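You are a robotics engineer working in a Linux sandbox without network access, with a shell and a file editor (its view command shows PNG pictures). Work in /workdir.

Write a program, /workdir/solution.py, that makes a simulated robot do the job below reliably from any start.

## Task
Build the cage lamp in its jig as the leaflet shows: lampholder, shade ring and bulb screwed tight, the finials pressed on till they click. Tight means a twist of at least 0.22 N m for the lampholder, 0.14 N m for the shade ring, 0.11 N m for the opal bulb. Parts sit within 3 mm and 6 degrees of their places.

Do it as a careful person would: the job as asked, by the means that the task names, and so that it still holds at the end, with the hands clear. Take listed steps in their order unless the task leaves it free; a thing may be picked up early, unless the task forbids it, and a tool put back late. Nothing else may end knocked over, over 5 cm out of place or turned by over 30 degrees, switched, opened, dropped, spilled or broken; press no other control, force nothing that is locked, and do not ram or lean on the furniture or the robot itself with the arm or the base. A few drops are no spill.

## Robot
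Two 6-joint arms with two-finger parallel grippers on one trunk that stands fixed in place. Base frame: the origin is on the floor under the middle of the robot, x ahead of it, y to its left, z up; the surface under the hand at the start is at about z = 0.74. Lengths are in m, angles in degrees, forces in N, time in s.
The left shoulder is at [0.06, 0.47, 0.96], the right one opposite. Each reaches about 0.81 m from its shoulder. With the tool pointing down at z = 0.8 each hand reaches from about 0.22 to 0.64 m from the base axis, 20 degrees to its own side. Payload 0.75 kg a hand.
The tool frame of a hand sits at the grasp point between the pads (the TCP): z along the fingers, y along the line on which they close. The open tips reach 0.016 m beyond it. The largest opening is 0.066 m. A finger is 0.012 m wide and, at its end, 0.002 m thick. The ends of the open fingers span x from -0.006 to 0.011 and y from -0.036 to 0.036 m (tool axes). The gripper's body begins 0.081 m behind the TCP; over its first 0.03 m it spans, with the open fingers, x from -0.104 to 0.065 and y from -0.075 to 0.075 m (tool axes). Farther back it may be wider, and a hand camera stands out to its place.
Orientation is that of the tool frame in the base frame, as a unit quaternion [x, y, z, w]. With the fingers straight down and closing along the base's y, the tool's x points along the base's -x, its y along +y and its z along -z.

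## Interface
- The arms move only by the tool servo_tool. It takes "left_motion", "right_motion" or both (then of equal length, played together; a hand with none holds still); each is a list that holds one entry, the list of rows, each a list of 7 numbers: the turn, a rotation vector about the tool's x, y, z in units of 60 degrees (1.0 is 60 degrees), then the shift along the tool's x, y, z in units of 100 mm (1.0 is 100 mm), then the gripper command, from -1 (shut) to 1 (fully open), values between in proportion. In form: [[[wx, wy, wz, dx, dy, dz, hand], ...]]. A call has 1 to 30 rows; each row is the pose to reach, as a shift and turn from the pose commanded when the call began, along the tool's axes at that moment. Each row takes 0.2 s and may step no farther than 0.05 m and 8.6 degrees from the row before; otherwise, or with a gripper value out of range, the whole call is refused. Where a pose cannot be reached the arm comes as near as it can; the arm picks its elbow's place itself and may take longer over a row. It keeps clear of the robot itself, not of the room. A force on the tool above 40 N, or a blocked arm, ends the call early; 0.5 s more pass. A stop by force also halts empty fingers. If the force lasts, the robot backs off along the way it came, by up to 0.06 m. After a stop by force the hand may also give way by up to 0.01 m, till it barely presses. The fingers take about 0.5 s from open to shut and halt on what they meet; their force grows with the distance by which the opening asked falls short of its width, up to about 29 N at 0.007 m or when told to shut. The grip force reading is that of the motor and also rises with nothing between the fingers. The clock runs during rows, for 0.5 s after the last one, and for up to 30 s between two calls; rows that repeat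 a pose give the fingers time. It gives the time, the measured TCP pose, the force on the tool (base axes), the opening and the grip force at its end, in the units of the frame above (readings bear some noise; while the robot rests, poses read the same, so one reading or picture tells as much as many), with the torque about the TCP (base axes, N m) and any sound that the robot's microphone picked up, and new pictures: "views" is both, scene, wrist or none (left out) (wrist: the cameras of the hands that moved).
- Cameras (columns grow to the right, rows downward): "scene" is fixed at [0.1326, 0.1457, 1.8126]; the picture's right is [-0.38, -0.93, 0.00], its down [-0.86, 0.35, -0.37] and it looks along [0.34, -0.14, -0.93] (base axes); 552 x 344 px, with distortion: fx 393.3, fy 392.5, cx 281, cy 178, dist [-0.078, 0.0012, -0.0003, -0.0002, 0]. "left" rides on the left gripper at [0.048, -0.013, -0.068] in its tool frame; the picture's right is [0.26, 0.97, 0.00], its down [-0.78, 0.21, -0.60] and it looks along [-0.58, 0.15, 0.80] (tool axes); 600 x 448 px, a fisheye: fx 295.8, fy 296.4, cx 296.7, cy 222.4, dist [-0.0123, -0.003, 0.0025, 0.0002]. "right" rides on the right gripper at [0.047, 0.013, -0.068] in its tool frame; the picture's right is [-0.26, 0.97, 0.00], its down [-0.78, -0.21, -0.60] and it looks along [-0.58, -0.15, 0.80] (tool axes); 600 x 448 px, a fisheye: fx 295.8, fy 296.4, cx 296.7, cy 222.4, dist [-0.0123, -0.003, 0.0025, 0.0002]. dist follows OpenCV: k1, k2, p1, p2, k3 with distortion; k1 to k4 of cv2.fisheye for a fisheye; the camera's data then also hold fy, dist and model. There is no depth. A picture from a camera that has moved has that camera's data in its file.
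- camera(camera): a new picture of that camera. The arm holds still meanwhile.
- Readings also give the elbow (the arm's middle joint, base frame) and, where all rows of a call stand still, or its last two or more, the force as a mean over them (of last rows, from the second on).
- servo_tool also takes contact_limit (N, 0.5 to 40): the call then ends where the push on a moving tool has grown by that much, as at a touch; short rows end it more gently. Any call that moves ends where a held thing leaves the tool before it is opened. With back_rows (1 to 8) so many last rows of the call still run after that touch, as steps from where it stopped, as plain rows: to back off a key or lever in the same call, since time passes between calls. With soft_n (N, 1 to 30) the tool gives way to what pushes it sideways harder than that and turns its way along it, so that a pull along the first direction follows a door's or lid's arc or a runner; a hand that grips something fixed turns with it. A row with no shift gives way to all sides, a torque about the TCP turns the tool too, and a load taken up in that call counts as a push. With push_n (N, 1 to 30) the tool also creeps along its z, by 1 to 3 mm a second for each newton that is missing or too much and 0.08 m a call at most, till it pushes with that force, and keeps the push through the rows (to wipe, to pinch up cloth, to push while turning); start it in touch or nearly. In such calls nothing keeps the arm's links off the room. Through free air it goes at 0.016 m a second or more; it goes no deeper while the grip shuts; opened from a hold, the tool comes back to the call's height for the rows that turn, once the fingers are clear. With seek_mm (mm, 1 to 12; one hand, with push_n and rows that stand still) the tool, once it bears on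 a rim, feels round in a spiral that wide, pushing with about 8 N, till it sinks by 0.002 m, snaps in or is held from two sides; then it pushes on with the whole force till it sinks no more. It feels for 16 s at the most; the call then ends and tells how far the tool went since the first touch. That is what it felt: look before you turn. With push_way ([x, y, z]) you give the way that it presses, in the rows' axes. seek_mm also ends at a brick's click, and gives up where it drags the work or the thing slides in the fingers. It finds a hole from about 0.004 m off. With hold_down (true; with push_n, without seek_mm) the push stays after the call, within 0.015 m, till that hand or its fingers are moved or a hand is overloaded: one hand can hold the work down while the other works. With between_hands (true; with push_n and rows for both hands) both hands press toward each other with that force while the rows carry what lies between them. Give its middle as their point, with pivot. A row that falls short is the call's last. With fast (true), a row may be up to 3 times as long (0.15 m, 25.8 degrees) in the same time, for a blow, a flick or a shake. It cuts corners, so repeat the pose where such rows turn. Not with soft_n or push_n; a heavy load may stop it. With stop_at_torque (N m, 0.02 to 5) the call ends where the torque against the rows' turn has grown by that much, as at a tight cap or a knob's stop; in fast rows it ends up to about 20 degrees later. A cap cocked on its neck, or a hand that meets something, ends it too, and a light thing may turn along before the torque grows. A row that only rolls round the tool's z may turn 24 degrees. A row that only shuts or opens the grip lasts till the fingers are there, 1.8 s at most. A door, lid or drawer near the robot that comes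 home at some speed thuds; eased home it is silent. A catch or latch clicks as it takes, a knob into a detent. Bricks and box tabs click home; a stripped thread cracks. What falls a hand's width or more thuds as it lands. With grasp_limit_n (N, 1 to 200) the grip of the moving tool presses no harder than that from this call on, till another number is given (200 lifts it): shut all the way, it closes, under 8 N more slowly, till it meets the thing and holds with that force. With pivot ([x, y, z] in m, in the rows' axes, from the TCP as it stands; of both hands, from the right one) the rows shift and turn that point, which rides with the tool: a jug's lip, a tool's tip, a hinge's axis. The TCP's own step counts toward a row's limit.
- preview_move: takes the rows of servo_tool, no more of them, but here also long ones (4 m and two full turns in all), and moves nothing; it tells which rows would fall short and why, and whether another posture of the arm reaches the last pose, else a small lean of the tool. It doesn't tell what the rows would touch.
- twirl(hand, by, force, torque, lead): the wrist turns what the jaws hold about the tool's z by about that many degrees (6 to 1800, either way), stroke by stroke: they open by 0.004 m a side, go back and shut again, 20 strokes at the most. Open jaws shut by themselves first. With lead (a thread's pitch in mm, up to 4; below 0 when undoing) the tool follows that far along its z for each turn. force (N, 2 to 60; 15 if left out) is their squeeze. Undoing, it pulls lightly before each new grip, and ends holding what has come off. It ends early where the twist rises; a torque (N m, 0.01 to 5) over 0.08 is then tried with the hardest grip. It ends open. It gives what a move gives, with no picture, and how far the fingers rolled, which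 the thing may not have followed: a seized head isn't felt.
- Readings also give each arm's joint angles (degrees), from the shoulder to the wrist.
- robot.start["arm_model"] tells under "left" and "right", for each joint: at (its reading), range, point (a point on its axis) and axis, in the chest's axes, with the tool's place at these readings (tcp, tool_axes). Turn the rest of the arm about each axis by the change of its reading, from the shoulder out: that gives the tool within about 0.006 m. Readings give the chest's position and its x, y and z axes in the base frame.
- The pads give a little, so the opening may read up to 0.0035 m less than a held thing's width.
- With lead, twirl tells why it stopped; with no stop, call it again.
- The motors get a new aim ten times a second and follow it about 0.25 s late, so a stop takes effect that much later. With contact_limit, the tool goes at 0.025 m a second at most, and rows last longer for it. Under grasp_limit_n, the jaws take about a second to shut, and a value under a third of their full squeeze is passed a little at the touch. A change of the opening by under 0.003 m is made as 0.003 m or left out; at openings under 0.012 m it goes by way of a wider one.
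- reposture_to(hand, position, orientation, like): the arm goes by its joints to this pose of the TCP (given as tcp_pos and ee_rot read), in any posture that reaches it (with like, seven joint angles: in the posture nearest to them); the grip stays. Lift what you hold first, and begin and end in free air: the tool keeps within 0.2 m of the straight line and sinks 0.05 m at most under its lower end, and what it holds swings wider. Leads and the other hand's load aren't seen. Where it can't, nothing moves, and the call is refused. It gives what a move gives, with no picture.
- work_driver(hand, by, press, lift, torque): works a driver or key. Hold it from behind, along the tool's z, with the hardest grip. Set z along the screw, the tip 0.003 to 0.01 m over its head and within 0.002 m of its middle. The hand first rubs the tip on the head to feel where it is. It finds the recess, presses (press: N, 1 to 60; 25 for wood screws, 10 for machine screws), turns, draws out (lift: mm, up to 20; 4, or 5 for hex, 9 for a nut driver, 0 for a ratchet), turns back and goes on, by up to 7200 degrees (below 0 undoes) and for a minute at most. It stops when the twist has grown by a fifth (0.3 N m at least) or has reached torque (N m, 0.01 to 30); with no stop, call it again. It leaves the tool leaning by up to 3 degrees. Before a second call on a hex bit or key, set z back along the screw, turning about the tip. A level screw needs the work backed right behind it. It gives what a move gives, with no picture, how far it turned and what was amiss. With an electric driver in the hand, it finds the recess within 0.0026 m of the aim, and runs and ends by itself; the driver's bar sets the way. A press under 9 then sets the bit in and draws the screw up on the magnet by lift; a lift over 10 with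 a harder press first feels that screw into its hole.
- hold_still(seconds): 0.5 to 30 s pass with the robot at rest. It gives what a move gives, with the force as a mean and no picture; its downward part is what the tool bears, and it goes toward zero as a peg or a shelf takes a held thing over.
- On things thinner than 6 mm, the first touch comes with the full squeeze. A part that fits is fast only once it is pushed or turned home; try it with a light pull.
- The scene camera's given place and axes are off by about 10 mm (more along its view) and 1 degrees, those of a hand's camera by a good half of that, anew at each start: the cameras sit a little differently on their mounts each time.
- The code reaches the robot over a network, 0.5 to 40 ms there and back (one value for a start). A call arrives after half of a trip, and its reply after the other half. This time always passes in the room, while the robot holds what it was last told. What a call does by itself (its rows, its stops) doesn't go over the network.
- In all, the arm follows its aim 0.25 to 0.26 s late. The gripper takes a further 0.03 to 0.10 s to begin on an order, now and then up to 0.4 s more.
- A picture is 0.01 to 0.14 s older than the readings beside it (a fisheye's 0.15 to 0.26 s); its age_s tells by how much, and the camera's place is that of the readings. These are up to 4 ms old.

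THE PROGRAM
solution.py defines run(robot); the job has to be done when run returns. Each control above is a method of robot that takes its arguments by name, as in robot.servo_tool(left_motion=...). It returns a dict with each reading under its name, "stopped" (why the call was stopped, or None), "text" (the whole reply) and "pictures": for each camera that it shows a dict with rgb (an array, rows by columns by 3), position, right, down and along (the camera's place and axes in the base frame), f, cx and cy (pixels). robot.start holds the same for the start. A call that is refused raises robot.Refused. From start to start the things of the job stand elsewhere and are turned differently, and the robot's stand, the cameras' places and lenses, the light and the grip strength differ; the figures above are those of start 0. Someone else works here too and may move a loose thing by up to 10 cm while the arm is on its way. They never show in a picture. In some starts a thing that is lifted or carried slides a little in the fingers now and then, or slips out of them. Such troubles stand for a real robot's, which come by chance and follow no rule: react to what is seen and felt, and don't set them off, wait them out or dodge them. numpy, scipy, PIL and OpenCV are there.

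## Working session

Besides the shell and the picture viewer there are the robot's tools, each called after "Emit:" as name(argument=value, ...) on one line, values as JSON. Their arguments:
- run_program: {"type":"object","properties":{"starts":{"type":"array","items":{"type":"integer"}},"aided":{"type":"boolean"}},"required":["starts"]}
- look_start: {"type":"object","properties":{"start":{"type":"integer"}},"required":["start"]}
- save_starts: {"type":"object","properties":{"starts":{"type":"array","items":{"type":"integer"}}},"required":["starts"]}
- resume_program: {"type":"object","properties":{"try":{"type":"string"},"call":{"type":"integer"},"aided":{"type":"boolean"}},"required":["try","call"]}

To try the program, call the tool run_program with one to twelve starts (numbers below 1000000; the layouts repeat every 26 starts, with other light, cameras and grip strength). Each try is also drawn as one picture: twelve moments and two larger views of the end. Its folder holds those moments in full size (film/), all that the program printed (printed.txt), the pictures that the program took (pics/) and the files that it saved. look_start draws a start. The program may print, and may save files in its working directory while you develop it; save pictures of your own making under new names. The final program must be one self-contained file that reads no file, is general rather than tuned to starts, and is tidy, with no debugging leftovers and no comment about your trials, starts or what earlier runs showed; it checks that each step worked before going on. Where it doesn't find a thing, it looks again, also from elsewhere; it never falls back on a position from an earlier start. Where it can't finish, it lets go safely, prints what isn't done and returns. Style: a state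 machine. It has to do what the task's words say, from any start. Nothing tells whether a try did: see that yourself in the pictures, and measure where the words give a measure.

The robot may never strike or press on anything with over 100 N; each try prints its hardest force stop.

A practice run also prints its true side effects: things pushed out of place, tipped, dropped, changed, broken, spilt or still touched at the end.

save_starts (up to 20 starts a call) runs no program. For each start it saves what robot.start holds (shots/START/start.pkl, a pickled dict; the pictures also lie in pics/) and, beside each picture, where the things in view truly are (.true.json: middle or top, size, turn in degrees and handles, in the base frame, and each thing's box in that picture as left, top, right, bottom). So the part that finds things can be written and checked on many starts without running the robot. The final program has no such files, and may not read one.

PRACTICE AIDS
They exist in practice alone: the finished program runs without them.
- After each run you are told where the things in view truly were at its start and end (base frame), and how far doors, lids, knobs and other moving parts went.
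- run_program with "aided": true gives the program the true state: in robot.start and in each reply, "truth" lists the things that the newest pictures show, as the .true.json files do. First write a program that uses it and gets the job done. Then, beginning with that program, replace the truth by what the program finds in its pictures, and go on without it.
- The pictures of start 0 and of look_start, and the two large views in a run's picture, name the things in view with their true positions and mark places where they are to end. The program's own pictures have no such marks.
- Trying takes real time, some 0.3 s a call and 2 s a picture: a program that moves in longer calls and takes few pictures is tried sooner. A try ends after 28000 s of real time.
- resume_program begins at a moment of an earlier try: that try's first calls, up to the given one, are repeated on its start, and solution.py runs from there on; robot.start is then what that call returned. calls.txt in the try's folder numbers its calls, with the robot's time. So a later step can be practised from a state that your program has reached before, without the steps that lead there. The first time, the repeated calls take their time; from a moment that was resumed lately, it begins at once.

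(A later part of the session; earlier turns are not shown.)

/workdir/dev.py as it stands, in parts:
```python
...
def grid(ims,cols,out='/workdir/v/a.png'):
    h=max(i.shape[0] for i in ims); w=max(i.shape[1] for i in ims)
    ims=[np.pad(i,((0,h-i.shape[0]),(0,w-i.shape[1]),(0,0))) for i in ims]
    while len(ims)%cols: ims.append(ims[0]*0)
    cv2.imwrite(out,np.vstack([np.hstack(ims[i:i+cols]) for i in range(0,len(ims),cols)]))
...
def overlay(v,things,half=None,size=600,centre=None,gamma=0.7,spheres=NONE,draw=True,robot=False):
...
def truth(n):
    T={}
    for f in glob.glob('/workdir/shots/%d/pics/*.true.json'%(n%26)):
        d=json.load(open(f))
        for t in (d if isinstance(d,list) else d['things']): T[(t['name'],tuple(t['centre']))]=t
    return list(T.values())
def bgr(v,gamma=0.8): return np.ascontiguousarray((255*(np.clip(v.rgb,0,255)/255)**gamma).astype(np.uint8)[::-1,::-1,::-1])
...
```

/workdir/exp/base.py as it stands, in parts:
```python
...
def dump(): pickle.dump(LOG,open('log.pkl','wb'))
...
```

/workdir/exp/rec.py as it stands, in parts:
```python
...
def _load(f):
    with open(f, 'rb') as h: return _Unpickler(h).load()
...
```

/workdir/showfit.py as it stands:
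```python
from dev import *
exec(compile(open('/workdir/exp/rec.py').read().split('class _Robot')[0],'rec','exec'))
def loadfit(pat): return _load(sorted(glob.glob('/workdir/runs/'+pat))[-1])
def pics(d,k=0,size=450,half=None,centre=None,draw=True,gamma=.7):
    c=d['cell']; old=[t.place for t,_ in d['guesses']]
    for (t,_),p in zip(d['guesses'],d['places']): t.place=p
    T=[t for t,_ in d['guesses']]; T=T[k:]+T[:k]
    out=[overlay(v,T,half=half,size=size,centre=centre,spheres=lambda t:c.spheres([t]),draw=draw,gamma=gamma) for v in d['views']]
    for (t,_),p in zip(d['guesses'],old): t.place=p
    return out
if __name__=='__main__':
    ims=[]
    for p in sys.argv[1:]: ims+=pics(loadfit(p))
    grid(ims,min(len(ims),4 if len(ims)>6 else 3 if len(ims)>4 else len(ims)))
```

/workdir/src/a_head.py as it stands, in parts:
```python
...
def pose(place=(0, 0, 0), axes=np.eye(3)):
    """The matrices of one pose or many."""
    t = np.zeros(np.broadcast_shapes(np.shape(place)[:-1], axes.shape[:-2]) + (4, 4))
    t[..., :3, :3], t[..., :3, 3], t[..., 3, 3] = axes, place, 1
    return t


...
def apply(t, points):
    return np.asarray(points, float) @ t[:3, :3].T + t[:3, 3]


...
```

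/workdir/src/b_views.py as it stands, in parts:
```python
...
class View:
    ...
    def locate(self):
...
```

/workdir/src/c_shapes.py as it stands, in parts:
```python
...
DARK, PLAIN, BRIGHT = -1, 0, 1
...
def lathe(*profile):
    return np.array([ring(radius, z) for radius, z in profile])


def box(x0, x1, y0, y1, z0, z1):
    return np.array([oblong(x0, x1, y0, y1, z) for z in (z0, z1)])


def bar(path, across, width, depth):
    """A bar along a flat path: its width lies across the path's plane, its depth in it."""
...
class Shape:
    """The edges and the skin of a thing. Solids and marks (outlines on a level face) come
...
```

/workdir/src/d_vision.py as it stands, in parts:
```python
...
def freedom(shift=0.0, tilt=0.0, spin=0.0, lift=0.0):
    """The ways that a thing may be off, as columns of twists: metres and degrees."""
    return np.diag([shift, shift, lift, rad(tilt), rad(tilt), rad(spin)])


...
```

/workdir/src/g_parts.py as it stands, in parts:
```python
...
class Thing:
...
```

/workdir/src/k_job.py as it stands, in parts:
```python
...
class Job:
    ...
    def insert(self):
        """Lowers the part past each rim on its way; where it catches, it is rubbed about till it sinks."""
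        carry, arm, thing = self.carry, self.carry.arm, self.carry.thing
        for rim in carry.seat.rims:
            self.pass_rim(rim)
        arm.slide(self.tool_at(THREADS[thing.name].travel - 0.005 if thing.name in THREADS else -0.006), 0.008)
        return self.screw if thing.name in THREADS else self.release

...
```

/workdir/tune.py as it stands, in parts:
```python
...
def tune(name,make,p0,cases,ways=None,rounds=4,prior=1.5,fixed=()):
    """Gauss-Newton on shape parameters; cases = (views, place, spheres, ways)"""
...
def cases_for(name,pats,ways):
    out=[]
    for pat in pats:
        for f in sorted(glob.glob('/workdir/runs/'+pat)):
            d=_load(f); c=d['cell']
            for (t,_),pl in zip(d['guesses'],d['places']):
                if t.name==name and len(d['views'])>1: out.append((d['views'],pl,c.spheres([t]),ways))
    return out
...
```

View /workdir/v/a.png

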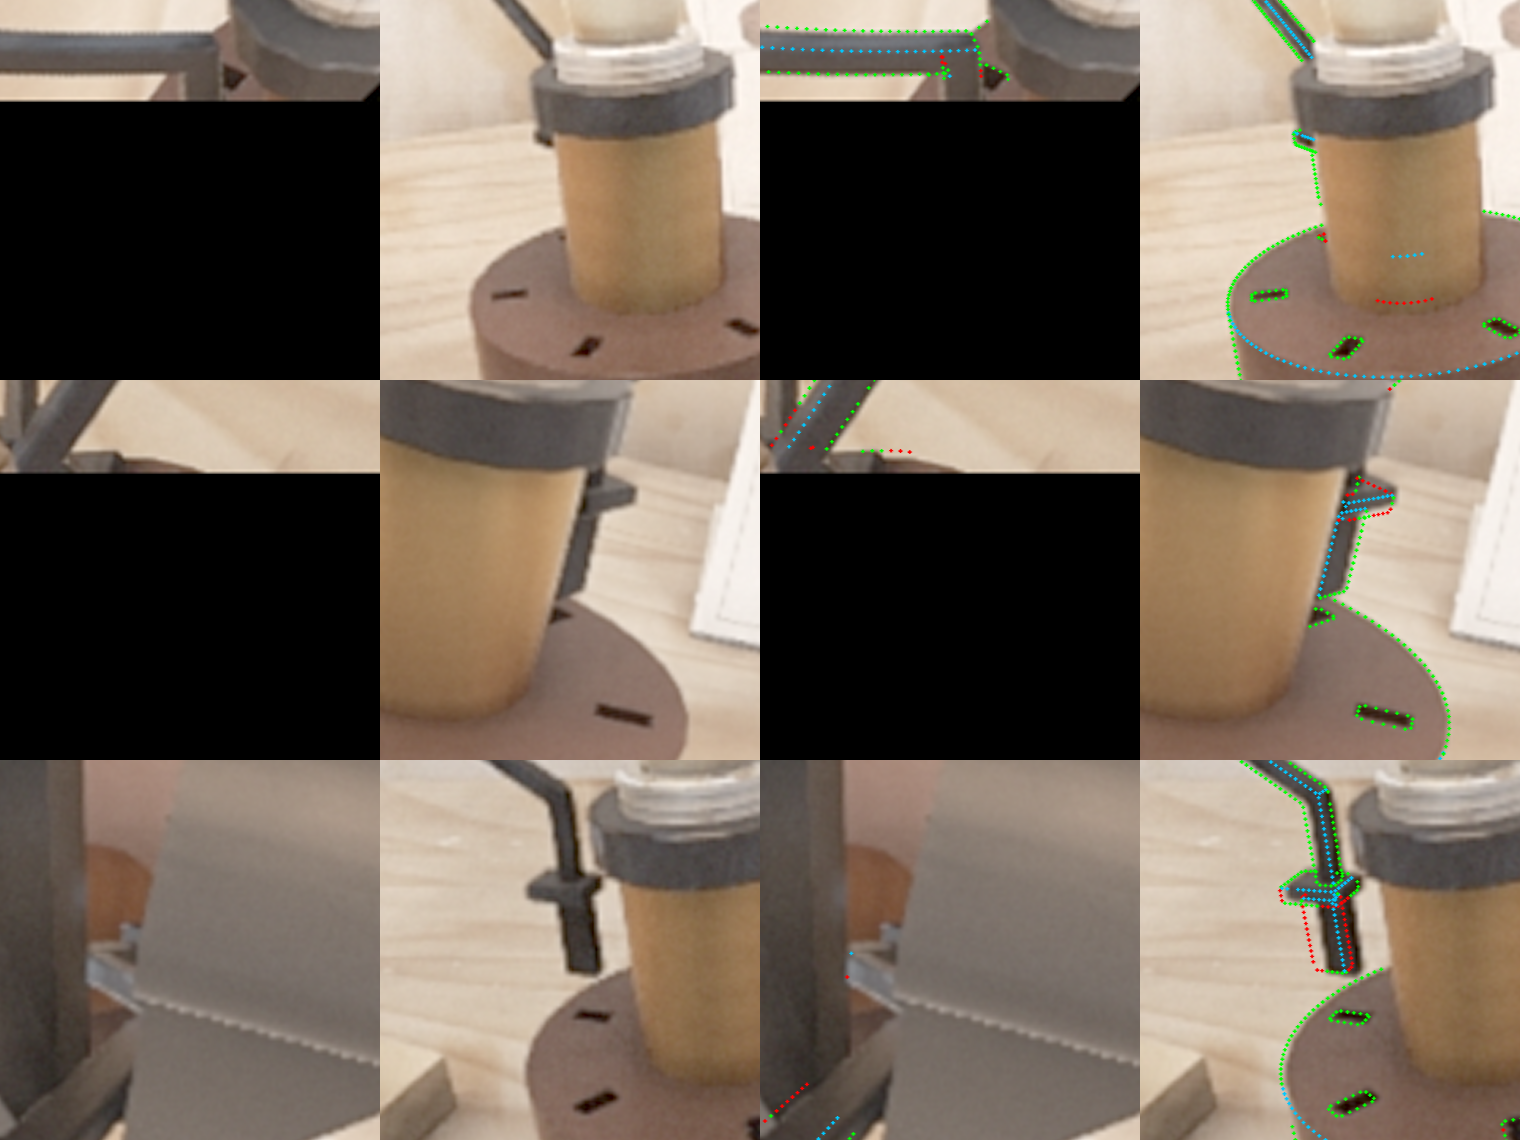

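```bash
cd /workdir && cat tune.py; python - <<'E'
from dev import *
for t in truth(0):
    if any(k in t['name'] for k in ('rib','hoop','finial','hub')): print({k:v for k,v in t.items() if k!='box'})
E
ls runs/014_start0; cat runs/014_start0/printed.txt | tail -5
```

```text
from showfit import *
from showfit import _load
def tune(name,make,p0,cases,ways=None,rounds=4,prior=1.5,fixed=()):
    """Gauss-Newton on shape parameters; cases = (views, place, spheres, ways)"""
    keys=[k for k in p0 if k not in fixed]; p=dict(p0); cases=[list(c) for c in cases]
    for r in range(rounds):
        S=make(**p); SHAPES[name]=lambda:S; shape_of.cache_clear(); N=np.eye(len(keys))/prior**2; g=np.array([(p0[k]-p[k]) for k in keys])/prior**2; sup=[]
        dP=[]
        for k in keys:
            for h in (1e-3,-1e-3):
                S2=make(**{**p,k:p[k]+h})
                if len(S2.points)==len(S.points): break
            dP.append((S2.points-S.points)/h)
        dP=np.array(dP); tree=cKDTree(S.points)
        for c in cases:
            V,place,sph,w=c; t=Thing(name,place); f=Fit([(t,w)],V,lambda _:sph,0.0007); c[1]=place=f.places[0]; sup.append(f.support[0]); W=telling(t,w)
            A=[];b=[];ww=[]
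            for n,v in enumerate(V):
                tr=Trace(v,t,place,sph,6,900); idx=tree.query(apply(inverse(place),tr.points))[1]; off=tr.slide@f.drifts[n]
                fits=tr.agreement(off,2.0 if r<rounds-2 else 1.2); wt=0.3*tr.strengths*fits/(fits.sum(1,keepdims=True)+.1); m=wt.sum(1)
                D=np.zeros((len(idx),3*len(V))); D[:,3*n:3*n+3]=tr.slide*.0007
                A.append(np.c_[np.einsum('kni,ni->nk',dP[:,idx]@place[:3,:3].T,tr.slide),tr.slopes@W,D]); b.append((wt*tr.steps).sum(1)/(m+1e-9)); ww.append(m)
            A,b,ww=np.vstack(A),np.concatenate(b),np.concatenate(ww); H=A.T@(A*ww[:,None]); h=A.T@(ww*b); K=len(keys); Hn=H[K:,K:]+np.eye(len(H)-K)
            N+=H[:K,:K]-H[:K,K:]@np.linalg.solve(Hn,H[K:,:K]); g+=h[:K]-H[:K,K:]@np.linalg.solve(Hn,h[K:])
        d=np.linalg.solve(N,g); sd=np.sqrt(np.diag(np.linalg.inv(N)))
        for k,x in zip(keys,d): p[k]+=x
        print('%.3f'%np.mean(sup),' '.join('%s=%.2f(%.2f)'%(k,p[k],s) for k,s in zip(keys,sd)))
    return p,cases
def cases_for(name,pats,ways):
    out=[]
    for pat in pats:
        for f in sorted(glob.glob('/workdir/runs/'+pat)):
            d=_load(f); c=d['cell']
            for (t,_),pl in zip(d['guesses'],d['places']):
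                if t.name==name and len(d['views'])>1: out.append((d['views'],pl,c.spheres([t]),ways))
    return out
def show(name,cases,size=400,cols=4,**k):
    grid([overlay(v,[Thing(name,pl)],size=size,spheres=sph,**k) for V,pl,sph,_ in cases for v in V],cols)
{'name': 'slotted hub', 'centre': [0.595, -0.029, 0.76], 'size': [0.104, 0.106, 0.04], 'yaw': -97.0, 'tilt': 0, 'foot_top_z': [0.74, 0.78]}
{'name': 'cage rib', 'centre': [0.523, 0.365, 0.847], 'size': [0.069, 0.012, 0.206], 'yaw': 0.0, 'tilt': 3, 'foot_top_z': [0.742, 0.952]}
{'name': 'cage rib', 'centre': [0.523, 0.315, 0.847], 'size': [0.069, 0.012, 0.206], 'yaw': 0.0, 'tilt': 3, 'foot_top_z': [0.742, 0.952]}
{'name': 'cage rib', 'centre': [0.523, 0.265, 0.847], 'size': [0.069, 0.012, 0.206], 'yaw': 0.0, 'tilt': 3, 'foot_top_z': [0.742, 0.952]}
{'name': 'cage rib', 'centre': [0.523, 0.215, 0.847], 'size': [0.069, 0.012, 0.206], 'yaw': 0.0, 'tilt': 3, 'foot_top_z': [0.742, 0.952]}
{'name': 'cage rib', 'centre': [0.523, 0.165, 0.847], 'size': [0.069, 0.012, 0.206], 'yaw': 0.0, 'tilt': 3, 'foot_top_z': [0.742, 0.952]}
{'name': 'cage rib', 'centre': [0.523, 0.115, 0.847], 'size': [0.069, 0.012, 0.206], 'yaw': 0.0, 'tilt': 3, 'foot_top_z': [0.742, 0.952]}
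{'name': 'cage hoop', 'centre': [0.436, -0.397, 0.754], 'size': [0.174, 0.164, 0.005], 'yaw': -88.0, 'tilt': 0, 'foot_top_z': [0.752, 0.757]}
{'name': 'brass finial', 'centre': [0.34, 0.111, 0.748], 'size': [0.015, 0.015, 0.016], 'yaw': 136.0, 'tilt': 0, 'foot_top_z': [0.74, 0.756]}
{'name': 'brass finial', 'centre': [0.465, 0.426, 0.748], 'size': [0.015, 0.015, 0.016], 'yaw': 118.0, 'tilt': 0, 'foot_top_z': [0.74, 0.756]}
calls.txt
ck
film
film.png
fit
learn.pkl
log.txt
pics
printed.txt
solution.py
survey26.pkl
insert: the rib did not go in
insert: the rib did not go in
insert: the rib did not go in
insert: the rib did not go in
ended at call 419 time 1086 fitted 9
```

```bash
cd /workdir && export OMP_NUM_THREADS=1 && cat > t.py <<'E'
from showfit import *
ims=[]
for p in ('0292*','0319*','0327*','0348*','0359*','0345*','0316*'):
    d=loadfit('014_start0/fit/'+p); ims+=[bgr(v,.6) for v in d['views']]
ims=[cv2.resize(i,None,fx=.66,fy=.66,interpolation=cv2.INTER_AREA) for i in ims]
grid(ims,4)
E
python t.py
```

```text
(no output)
```

View /workdir/v/a.png

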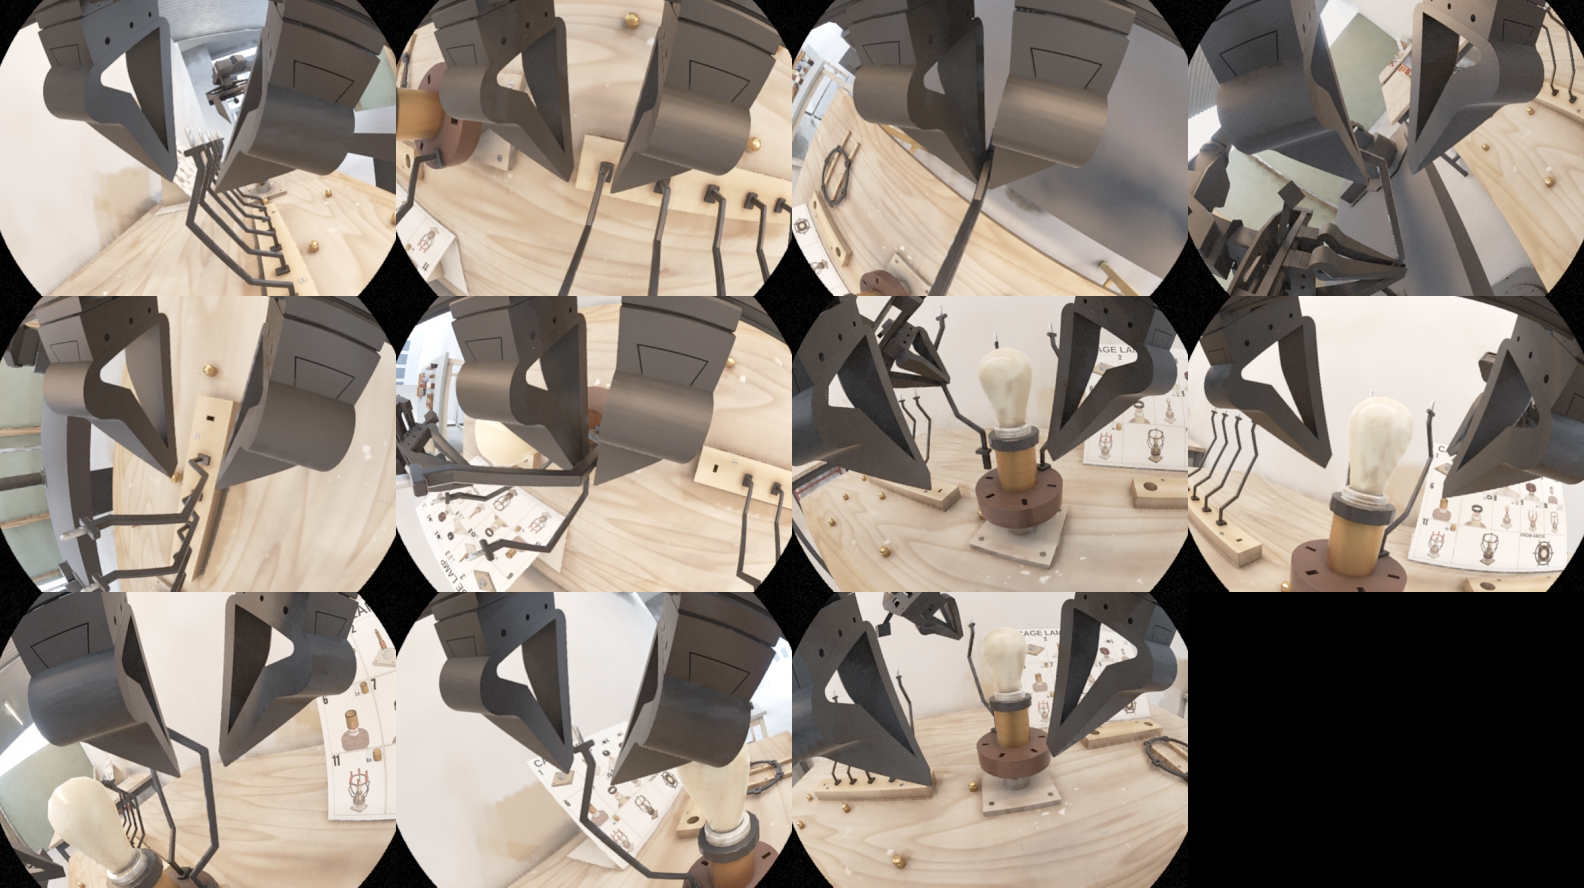

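```bash
cd /workdir && export OMP_NUM_THREADS=1 && cat > exp/t_ribshape.py <<'E'
import sys; sys.path.insert(0,'/workdir')
from tune import *
def make(xs,z1,x2,z2,x3,z3,x4,z4,x5,z5,w,dp,f0,f1,fy,fh,tw,ty,tl,s0,s1,sy,sh,px,pr,ph):
    P=np.array([(x,0,z) for x,z in ((xs,fh),(xs,z1),(x2,z2),(x3,z3),(x4,z4),(x5,z5))])
    return Shape([(bar(P,(0,1,0),w,dp),DARK),(box(f0,f1,-fy,fy,0,fh),DARK),(box(-tw,tw,-ty,ty,-tl,0),DARK),
      (box(s0,s1,-sy,sy,z5,z5+sh),DARK),(lathe((pr,z5+sh),(pr,ph-5),(0.3,ph))[:,::4]+[px,0,0],PLAIN)],spacing=1.5)
p0=dict(xs=0,z1=25.8,x2=31.5,z2=47.4,x3=56.7,z3=119,x4=31.5,z4=155.7,x5=31.5,z5=166.7,w=4.3,dp=4.75,f0=-4.6,f1=11.3,fy=5.5,fh=4,tw=4.5,ty=2,tl=20,s0=24,s1=39,sy=2,sh=4.1,px=31.5,pr=1.8,ph=186)
W=freedom(.001,1,1,.001)
C=cases_for('rib',['014_start0/fit/0%s*'%k for k in (303,316,327,338,345,359,371,383,397,411)],W)
C=[(V,pl@pose((-.0035,0,0)),s,w) for V,pl,s,w in C]
for n in (0,4,8,10):
    d=_load(glob.glob('/workdir/runs/014_start%d/survey*.pkl'%n)[0]) if 0 else None
p,C=tune('rib',make,p0,C,rounds=5,prior=1.0)
pickle.dump(p,open('/workdir/x.pkl','wb'))
ims=[]
for k in (2,4,5,6):
    V,pl,sph,_=C[k]
    for v in V: ims.append(overlay(v,[Thing('rib',pl)],size=400,spheres=sph,gamma=.55))
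for k in (5,6,7,8):
    V,pl,sph,_=C[k]
    ims.append(overlay(V[1],[Thing('rib',pl)],size=400,spheres=sph,gamma=.55,half=35,centre=pl[:3,3]))
grid(ims,4)
for V,pl,_,_ in C: print(pl[:3,3]*1e3,np.degrees(pl[:3,2]))
E
sed -i 's/^from showfit import _load/from showfit import _load/' tune.py; python exp/t_ribshape.py 2>&1 | tail -14
```

```text
0.841 xs=-0.60(0.18) z1=25.93(0.22) x2=30.86(0.20) z2=46.99(0.25) x3=57.16(0.26) z3=119.84(0.24) x4=32.11(0.33) z4=155.52(0.29) x5=31.83(0.35) z5=166.77(0.22) w=3.73(0.05) dp=5.36(0.05) f0=-5.50(0.32) f1=10.66(0.31) fy=4.94(0.23) fh=4.51(0.18) tw=5.03(0.18) ty=1.23(0.23) tl=21.27(0.31) s0=24.42(0.37) s1=39.09(0.35) sy=2.02(0.10) sh=4.56(0.08) px=31.39(0.35) pr=1.45(0.07) ph=184.46(0.38)
0.844 xs=-0.70(0.18) z1=26.01(0.22) x2=30.65(0.20) z2=47.02(0.25) x3=57.11(0.26) z3=120.01(0.24) x4=32.12(0.33) z4=155.55(0.30) x5=31.84(0.35) z5=166.84(0.22) w=3.62(0.05) dp=5.44(0.05) f0=-5.61(0.32) f1=10.63(0.31) fy=4.82(0.23) fh=4.62(0.18) tw=5.08(0.18) ty=1.17(0.23) tl=21.37(0.31) s0=24.45(0.37) s1=39.11(0.35) sy=2.01(0.10) sh=4.59(0.08) px=31.32(0.35) pr=1.35(0.07) ph=184.47(0.38)
0.842 xs=-0.72(0.18) z1=26.21(0.23) x2=30.58(0.20) z2=46.97(0.25) x3=57.08(0.26) z3=119.99(0.25) x4=32.18(0.33) z4=155.62(0.30) x5=31.91(0.35) z5=166.85(0.23) w=3.75(0.06) dp=5.38(0.05) f0=-5.64(0.33) f1=10.72(0.32) fy=4.81(0.24) fh=4.65(0.19) tw=5.10(0.19) ty=1.21(0.24) tl=21.35(0.31) s0=24.54(0.37) s1=39.17(0.35) sy=2.01(0.10) sh=4.55(0.08) px=31.18(0.36) pr=1.27(0.08) ph=184.71(0.39)
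0.841 xs=-0.68(0.18) z1=26.29(0.23) x2=30.57(0.20) z2=46.96(0.25) x3=57.13(0.26) z3=119.99(0.25) x4=32.23(0.33) z4=155.64(0.30) x5=31.94(0.35) z5=166.87(0.23) w=3.80(0.06) dp=5.35(0.05) f0=-5.63(0.33) f1=10.76(0.32) fy=4.79(0.23) fh=4.66(0.19) tw=5.05(0.19) ty=1.28(0.24) tl=21.31(0.31) s0=24.61(0.37) s1=39.21(0.35) sy=2.05(0.10) sh=4.55(0.08) px=31.07(0.35) pr=1.22(0.07) ph=184.92(0.38)
[499.46 -27.99 855.74] [-0.01  0.28 57.3 ]
[505.58 -25.68 823.87] [ 2.49  0.46 57.24]
[144.81   8.72 925.08] [18.61 13.9  52.38]
[500.19 -66.48 854.31] [ 0.09  1.19 57.28]
[506.47 -64.79 824.09] [ 2.11 -1.22 57.24]
[468.7   -7.82 859.77] [ 0.09 -0.69 57.29]
[459.87  -9.17 857.78] [ 6.75  0.39 56.9 ]
[453.97  -7.27 857.27] [ 8.21 -0.58 56.7 ]
[460.49  -6.15 853.9 ] [ 6.89 -0.81 56.87]
[455.78  -7.23 857.34] [ 8.16 -0.65 56.71]
```

View /workdir/v/a.png

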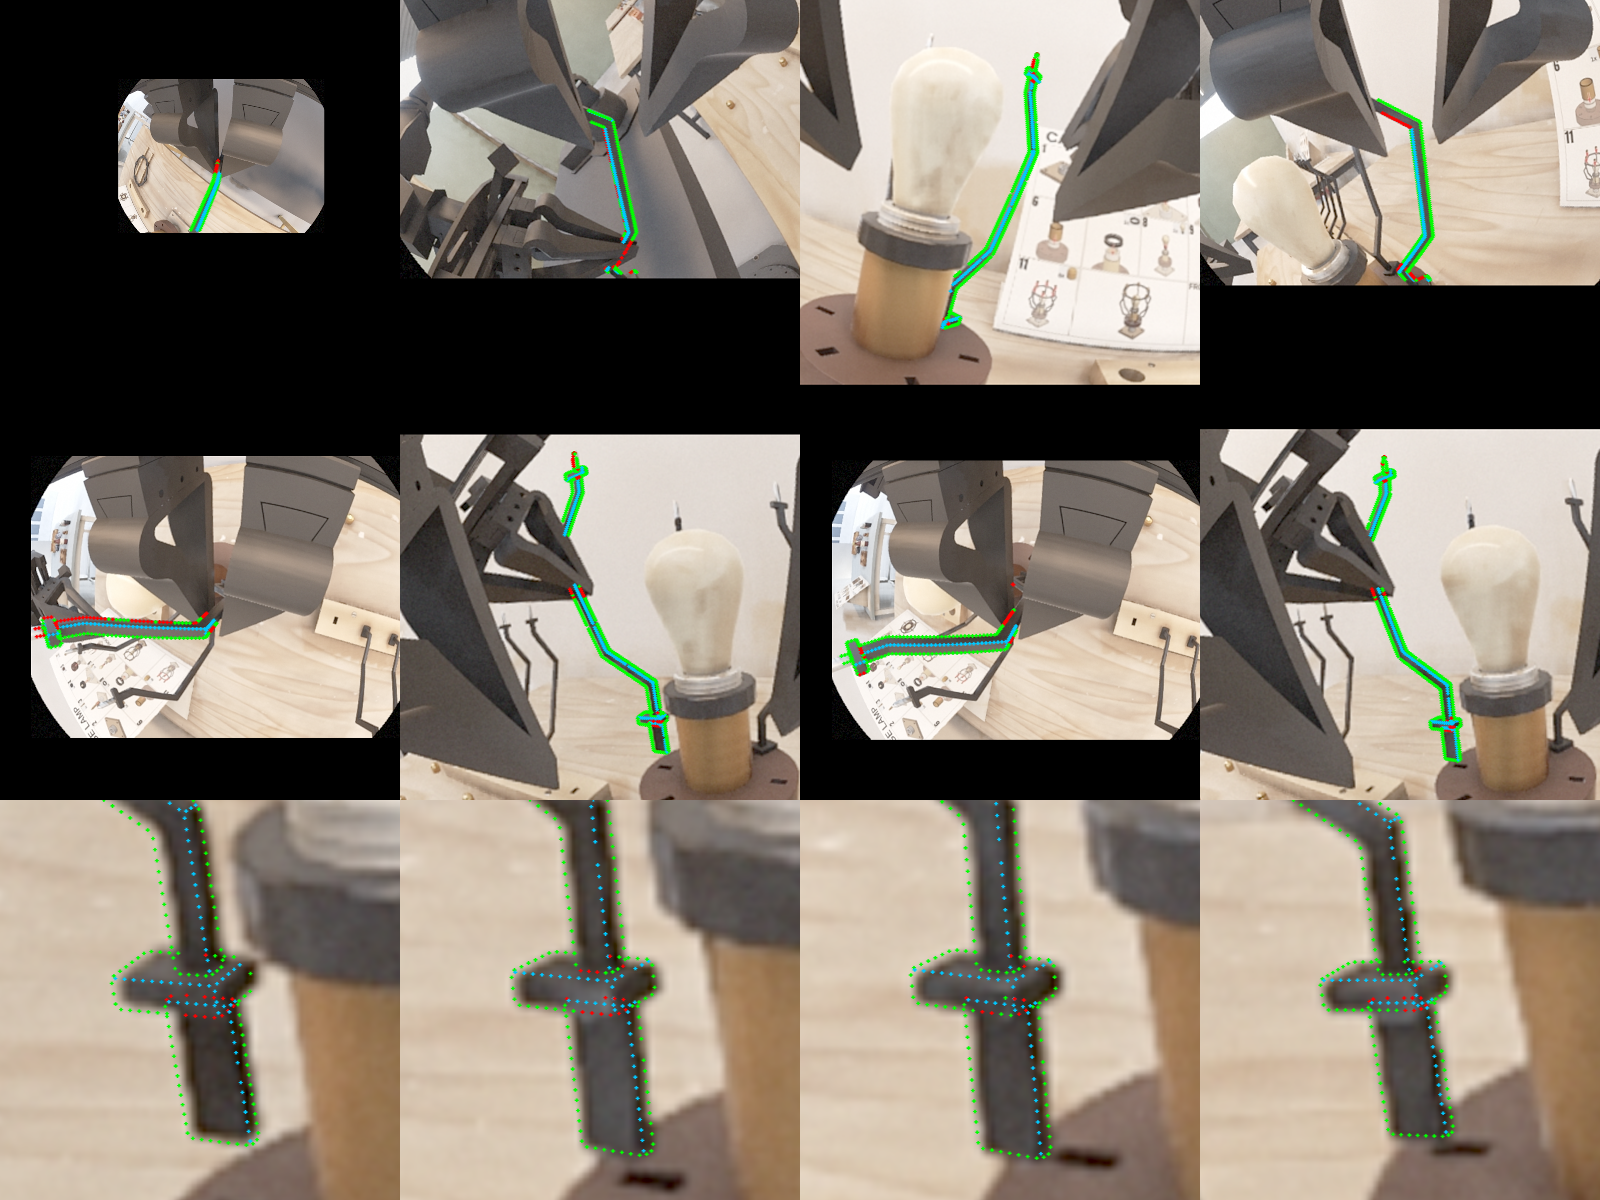

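```bash
cd /workdir && export OMP_NUM_THREADS=1 && sed -n '/^BRING lampholder/,/call 125/p' runs/014_start8/log.txt | cut -c1-260 | head -48; sed -n '/^RELEASE sleeve/,/call 184/p' runs/014_start4/log.txt | cut -c1-250
```

```text
BRING lampholder (call 99, 230s, cpu 26)
  100 234.2s servo r17  seat[20.0 -75.3 50.2][-17.5 0.6 -49.4] w37.0 F[-8 -8 -2] T[0.08 -0.19 -0.01]  
  101 238.2s servo r17  seat[0.1 -1.3 22.5][-0.5 -0.2 -0.0] w37.0 F[-8 -9 -3] T[0.20 -0.10 -0.21]  
ALIGN lampholder (call 101, 238s, cpu 27)
  102 camera right
  103 244.3s servo l27   w65.7 F[-0 -2 -2] T[0.01 -0.07 0.00]  
  104 camera left
  FIT 0104_13_lampholder 2 lampholder 0.57/191 d[-0.8 0.8 -0.1][-0.4 0.7 -0.0] e[0.1 0.1 0.2 0.2 0.2 0.0] | cord grip 0.55/81 d[1.0 -0.4 -0.2][0.6 1.1 -0.0] e[0.4 0.4 0.2 0.6 0.6 1.0] | jig 0.74 | hub 0.84 drift [-0.4 -0.2 0.4 -2.1 0.5 -0.6]
INSERT lampholder (call 103, 244s, cpu 27)
  105 246.2s servo r6  seat[0.0 -1.9 13.3][-0.4 -0.1 0.0] w37.0 F[-5 -5 -4] T[0.16 -0.15 -0.16]  
  106 248.1s servo r7  seat[1.2 0.0 12.8][0.3 -0.2 -0.3] w37.0 F[-4 -4 3] T[0.04 0.02 -0.04]  
  107 251.9s servo r16  seat[1.8 0.0 15.5][-3.5 2.1 0.0] w37.0 F[-4 -4 -1] T[0.03 0.10 0.06]  
  108 255.8s servo r17  seat[0.4 -1.7 12.0][-0.1 0.1 -0.3] w37.0 F[-11 -12 7] T[0.05 -0.06 -0.10]  
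  109 259.2s servo r13  seat[0.4 -2.3 12.8][3.3 -2.4 -0.1] w37.0 F[3 3 -2] T[0.13 -0.12 -0.15]  
  110 263.1s servo r17  seat[1.6 -0.4 12.6][-0.2 -0.1 -0.1] w37.0 F[13 12 5] T[-0.18 0.06 0.17]  
  111 265.1s servo r7  seat[0.6 -1.0 13.0][-2.4 -3.3 -0.4] w37.0 F[-3 -3 -2] T[0.17 -0.14 -0.16]  
  112 269.1s servo r17  seat[0.1 -0.3 12.5][0.0 0.2 -0.0] w37.0 F[12 10 5] T[-0.07 0.22 0.18]  
  SETBACK the lampholder did not go in
RECOVER lampholder (call 112, 269s, cpu 27)
  113 270.6s servo r5  seat[0.2 -2.0 17.1][-0.7 0.2 0.1] w37.0 F[0 0 -3] T[0.19 -0.11 -0.17]  
BRING lampholder (call 113, 271s, cpu 27)
  114 272.0s servo r4  seat[-1.0 -3.1 14.3][-0.7 0.3 0.2] w37.0 F[-4 -4 -4] T[0.00 -0.28 -0.12]  
ALIGN lampholder (call 114, 272s, cpu 27)
  115 camera right
  116 camera left
  FIT 0116_14_lampholder 2 lampholder 0.61/192 d[0.3 -0.0 0.9][0.1 -0.1 -0.0] e[0.1 0.1 0.1 0.3 0.2 0.0] | cord grip 0.34/34 d[0.4 -0.5 0.9][0.1 1.0 -0.3] e[0.6 0.4 0.2 0.6 0.6 1.0] | jig 0.74 | hub 0.86 drift [-0.6 0.0 0.2 -2.2 0.6 -0.5]
INSERT lampholder (call 114, 272s, cpu 27)
  117 274.6s servo r9  seat[2.9 2.9 12.7][0.8 -0.6 -0.1] w37.0 F[5 5 4] T[-0.09 -0.06 -0.04]  
  118 276.6s servo r7  seat[2.6 -2.3 15.8][2.1 3.0 -0.0] w37.0 F[-9 -6 -2] T[0.16 -0.14 -0.14]  
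  119 280.6s servo r17  seat[2.4 -1.9 12.2][-0.2 -0.1 -0.2] w37.0 F[-5 -5 7] T[-0.02 -0.15 -0.09]  
  120 283.7s servo r13  seat[0.4 1.5 15.4][-4.1 -0.4 -0.0] w37.0 F[-9 -9 -3] T[0.20 -0.09 -0.10]  
  121 287.6s servo r17  seat[-0.3 -1.2 12.3][-0.1 0.2 -0.3] w37.0 F[-11 -11 7] T[0.08 -0.01 -0.14]  
  122 290.4s servo r11  seat[-0.3 -1.8 12.4][4.0 0.1 0.2] w37.0 F[-5 -4 -3] T[0.13 -0.06 -0.17]  
  123 294.4s servo r17  seat[1.7 -0.6 12.2][-0.0 -0.1 -0.3] w37.0 F[12 11 4] T[-0.27 0.17 0.19]  
  SETBACK the lampholder did not go in
RECOVER lampholder (call 123, 294s, cpu 27)
  124 295.9s servo r5  seat[2.3 -1.8 18.6][-0.6 -0.1 -0.3] w37.0 F[12 10 -2] T[-0.06 0.26 0.12]  
BRING lampholder (call 124, 296s, cpu 27)
  125 297.3s servo r4  seat[-0.3 -3.3 18.5][-0.8 0.3 0.3] w37.0 F[-2 -2 -3] T[-0.17 0.03 0.09]  
ALIGN lampholder (call 125, 297s, cpu 28)
BRING lampholder (call 135, 323s, cpu 28)
  136 324.0s servo r4  seat[1.0 -1.0 19.3][-0.5 0.1 -0.1] w37.0 F[-5 -4 -4] T[0.21 -0.08 -0.16]  
ALIGN lampholder (call 136, 324s, cpu 28)
  137 camera right
  138 camera left
  FIT 0138_16_lampholder 2 lampholder 0.61/190 d[0.1 -0.1 0.5][-0.0 -0.2 0.0] e[0.1 0.1 0.1 0.3 0.2 0.0] | cord grip 0.39/76 d[0.3 0.4 0.7][0.5 0.7 0.1] e[0.4 0.4 0.2 0.6 0.6 1.0] | jig 0.74 | hub 0.83 drift [-0.6 -0.9 -0.2 -2.0 0.3 -0.6]
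INSERT lampholder (call 136, 324s, cpu 28)
  139 325.9s servo r5  seat[2.2 -0.7 17.1][0.2 -0.7 0.1] w37.0 F[1 1 -1] T[0.12 0.05 -0.05]  
RELEASE sleeve (call 174, 439s, cpu 28)
  175 439.9s servo r1  hold[0.3 -1.6 4.6][0.4 -1.7 -0.4] w62.2 F[-3 -2 3] T[-0.02 0.13 -0.05]  
  176 442.1s servo r8  hold[2.8 -3.1 -40.4][0.2 -1.8 -3.8] w62.2 F[5 4 0] T[-0.13 0.14 0.03]  
VERIFY sleeve (call 176, 442s, cpu 28)
  177 camera left
  178 camera right
  FIT 0178_17_sleeve 2 sleeve 0.50/185 d[-0.6 0.4 -0.8][0.0 1.8 0.0] e[0.2 0.2 0.4 0.3 0.4 0.0] | jig 0.62 drift [1.1 2.1 -1.1 -0.7 -1.0 -1.9]
CHOOSE sleeve (call 176, 442s, cpu 28)
  PLAN shade ring right cost 0.7 lean 12>12
FETCH shade ring (call 176, 442s, cpu 29)
  179 448.2s servo r22  hold[-11.6 -18.3 -51.4][0.4 -0.0 -3.2] w66.0 F[2 -0 -0] T[0.00 -0.17 -0.06]  
  180 camera right
  FIT 0180_18_shadering 1 shade ring 0.83/156 d[0.7 -1.6 0.0][0.0 0.0 0.0] e[0.9 0.9 0.0 0.0 0.0 0.0] drift [0.0 0.0 -1.5]
GRASP shade ring (call 179, 448s, cpu 29)
  181 450.9s servo r11  hold[-13.0 -18.1 -2.5][0.3 -0.0 -3.3] w66.0 F[-10 0 0] T[-0.04 -0.06 -0.04]  
  182 453.7s servo r11  hold[-14.7 -19.0 -1.6][0.8 -0.2 -3.0] w65.8 F[21 1 0] T[-0.05 0.32 0.01]  
  183 456.4s servo r11  hold[-12.2 -18.4 -1.9][0.8 -0.2 -3.1] w66.0 F[18 1 -1] T[-0.01 0.27 0.03]  
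  184 457.5s servo r1 grasp_limit_n=200  hold[-11.8 -17.0 -0.8][0.6 -0.1 -3.4] w6.0 F[6 1 -2] T[0.05 -0.03 -0.06]  
  SETBACK the fingers missed the shade ring
RECOVER shade ring (call 184, 458s, cpu 29)
```

```bash
cd /workdir && export OMP_NUM_THREADS=1 && cat > t.py <<'E'
from showfit import *
ims=[]
for f in sorted(glob.glob('/workdir/runs/014_start8/fit/*lampholder*'))[1:4]:
    d=loadfit(f.split('runs/')[1]); pl=d['places'][0]
    for v,dr in zip(d['views'],d['drifts']): v.nudge[:3]-=dr; v.locate()
    for dr in (False,True):
        ims+=pics(d,size=400,half=75,centre=apply(pl,[0,0,.005]),draw=dr,gamma=1)
grid(ims,4)
E
python t.py
```

```text
(no output)
```

View /workdir/v/a.png

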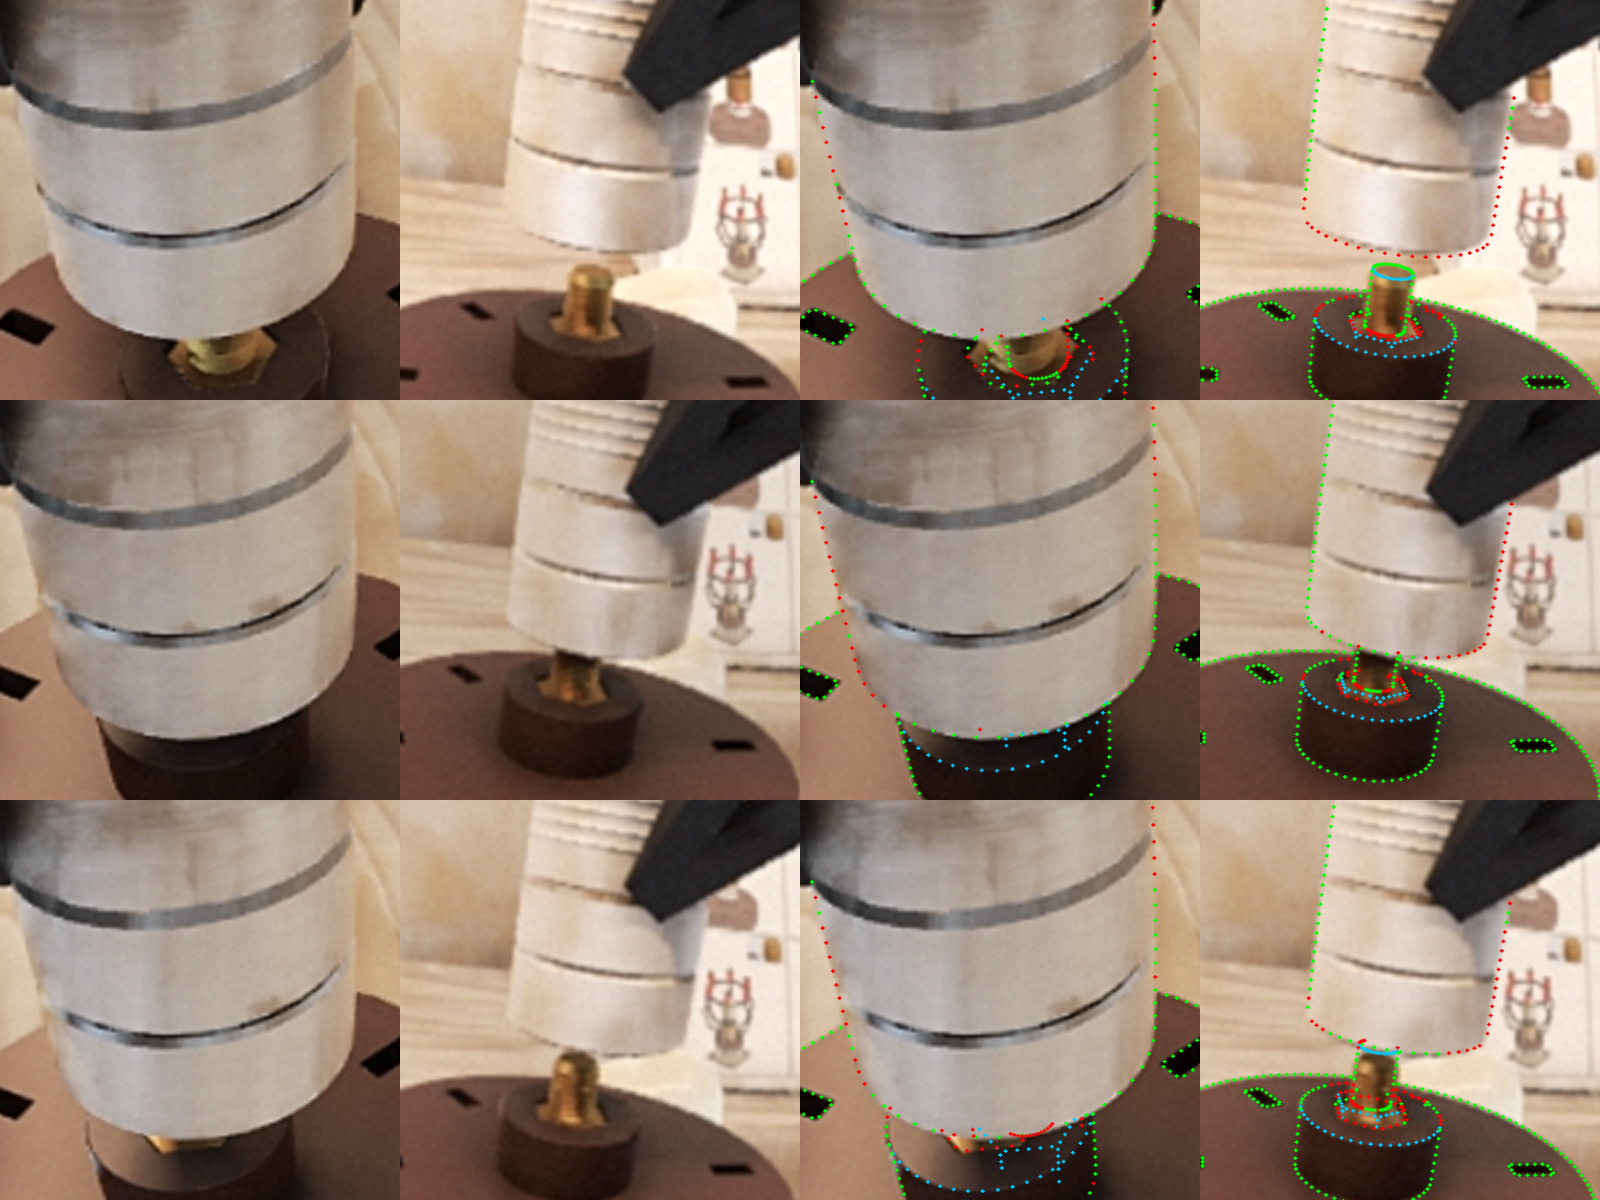

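```bash
cd /workdir && export OMP_NUM_THREADS=1 && cat > t.py <<'E'
from showfit import *
from showfit import _load
for f in sorted(glob.glob('/workdir/runs/014_start4/ck/01[678]*')):
    j,s=_load(f); a=j.cell.arms[1]; print(f[-22:],np.degrees(a.q),np.degrees(a.aim-a.middle-a.q))
st=pickle.load(open('/workdir/shots/0/start.pkl','rb'))
for k,v in st['arm_model']['right'].items(): print(k,v if not isinstance(v,list) else [ (x['range'] if isinstance(x,dict) else x) for x in v])
E
python t.py; sed -n '174,177p' runs/014_start4/calls.txt | cut -c1-300; grep -n "reach" runs/014_start10/log.txt | cut -c1-520 | head -5;  sed -n '/^INSERT sleeve/,/call 174/p' runs/014_start4/log.txt | cut -c1-250
```

```text
4/ck/0165_52_bring.pkl [ 51.8   30.12 102.55 -36.73  32.96  72.  ] [ 0.6  -0.17 -1.64  2.58  2.8   1.03]
4/ck/0166_53_align.pkl [ 39.02  32.69  68.77   1.87  52.48 -10.49] [-0.01  0.01 -0.59 -0.46  0.94  3.54]
/ck/0168_54_insert.pkl [ 39.02  32.7   68.77   1.92  52.55 -10.56] [-0.02 -0.01 -0.6  -0.5   0.88  3.6 ]
ck/0174_55_release.pkl [ 38.66  36.9   77.92   3.71  36.89 -12.38] [ 0.16  0.41  0.07 -1.05  0.29  3.68]
/ck/0176_56_verify.pkl [ 38.01  29.83  82.27   4.06  39.69 -16.75] [ 0.33 -0.64  0.05 -0.76  0.6   4.33]
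/ck/0176_57_choose.pkl [ 38.01  29.83  82.27   4.06  39.69 -16.75] [ 0.33 -0.64  0.05 -0.76  0.6   4.33]
4/ck/0176_58_fetch.pkl [ 38.01  29.83  82.27   4.06  39.69 -16.75] [ 0.33 -0.64  0.05 -0.76  0.6   4.33]
4/ck/0179_59_grasp.pkl [  0.53  55.54  42.99   9.98  77.09 -80.48] [-0.66 -5.2  11.15  0.41 -5.1   1.23]
ck/0184_60_recover.pkl [  1.4   59.59  44.69  10.37  71.15 -81.13] [-0.65 -4.45  9.85  0.39 -4.42  1.56]
/ck/0186_61_search.pkl [  1.12  62.17  30.29   9.48  82.46 -81.97] [-0.72 -7.11 13.72  0.64 -6.02  0.97]
at [53.2, 22.28, 0.0, 71.83, -0.01, 86.94, 52.95]
range [[-175.0, 175.0], [-104.0, 70.0], [0.0, 0.0], [2.0, 178.0], [-175.0, 175.0], [-105.0, 126.0], [-175.0, 175.0]]
point [[0.06, -0.47, -0.0481], [0.06, -0.47, 0.0], [0.06, -0.47, 0.0], [0.1611, -0.3348, 0.255], [0.2806, -0.175, 0.2406], [0.3404, -0.0952, 0.2335], [0.3392, -0.0967, 0.1287]]
axis [[0.0, 0.0, 1.0], [-0.8008, 0.599, 0.0], [0.0, 0.0, 0.0], [-0.8008, 0.599, 0.0], [0.5974, 0.7987, -0.0718], [-0.8008, 0.599, -0.0002], [-0.0109, -0.0148, -0.9998]]
slides [False, False, False, False, False, False, False]
tcp [0.3383, -0.0981, 0.0338]
tool_axes [[-0.9999, -0.0036, 0.0102], [-0.0038, 0.9999, -0.0148], [-0.0101, -0.0148, -0.9998]]
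174 439.0 s servo_tool
175 439.9 s servo_tool
176 442.1 s servo_tool
177 442.1 s camera
71:  50 121.3s servo r9  hold[0.4 -0.6 -28.4][0.0 -0.3 -0.1] w66.0 F[0 0 4] T[-0.23 0.13 0.00]  right hand out of reach, approached as far as the arm can: row 4 (row 4: the arm would meet the robot's body; short by 0.014 m and 0.0 degrees) 
72:  51 122.5s servo r7  hold[3.0 -0.8 -28.1][0.2 0.6 0.3] w66.0 F[-1 -4 3] T[-0.29 0.05 0.05]  right hand out of reach, approached as far as the arm can: row 3 (row 3: the arm would meet the robot's body; short by 0.004 m and 0.0 degrees) 
73:  52 123.6s servo r7  hold[6.8 -2.5 -28.2][0.1 1.7 0.3] w65.8 F[0 -3 1] T[-0.22 0.14 0.04]  right hand out of reach, approached as far as the arm can: row 3 (row 3: the arm would meet the robot's body; short by 0.004 m and 0.0 degrees) 
93:  64 150.4s servo r11  hold[14.4 -0.2 -39.4][0.3 3.5 0.1] w66.0 F[-0 1 2] T[-0.22 0.20 -0.05]  right hand out of reach, approached as far as the arm can: row 6 (row 6: the arm would meet the robot's body; short by 0.011 m and 0.0 degrees) 
94:  65 152.7s servo r9  hold[15.7 -3.6 -33.2][0.6 4.0 -0.2] w65.8 F[-0 -3 3] T[-0.17 0.10 0.04]  right hand out of reach, approached as far as the arm can: row 9 (row 9: the arm would meet the robot's body; short by 0.005 m and 0.0 degrees) 
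INSERT sleeve (call 168, 424s, cpu 28)
  170 425.9s servo r8  seat[-1.0 0.8 70.0][-0.7 -0.9 3.1] w42.2 F[4 2 0] T[-0.12 0.06 0.03]  
  171 428.1s servo r8  seat[0.9 2.6 68.2][-0.1 -1.7 3.6] w42.2 F[1 0 4] T[-0.01 -0.22 -0.04]  
  172 431.4s servo r14  seat[0.1 0.5 69.3][-3.6 2.1 3.1] w42.2 F[-1 -0 -1] T[-0.14 0.01 0.00]  
  173 435.3s servo r17  seat[-3.3 -3.1 58.5][-1.7 0.1 3.0] w42.2 F[-9 -8 -1] T[0.09 -0.22 0.03]  
  174 439.0s servo r16  seat[2.1 1.7 -0.8][0.0 -1.2 2.6] w42.2 F[-4 -5 6] T[0.01 0.26 -0.07]  
RELEASE sleeve (call 174, 439s, cpu 28)
```

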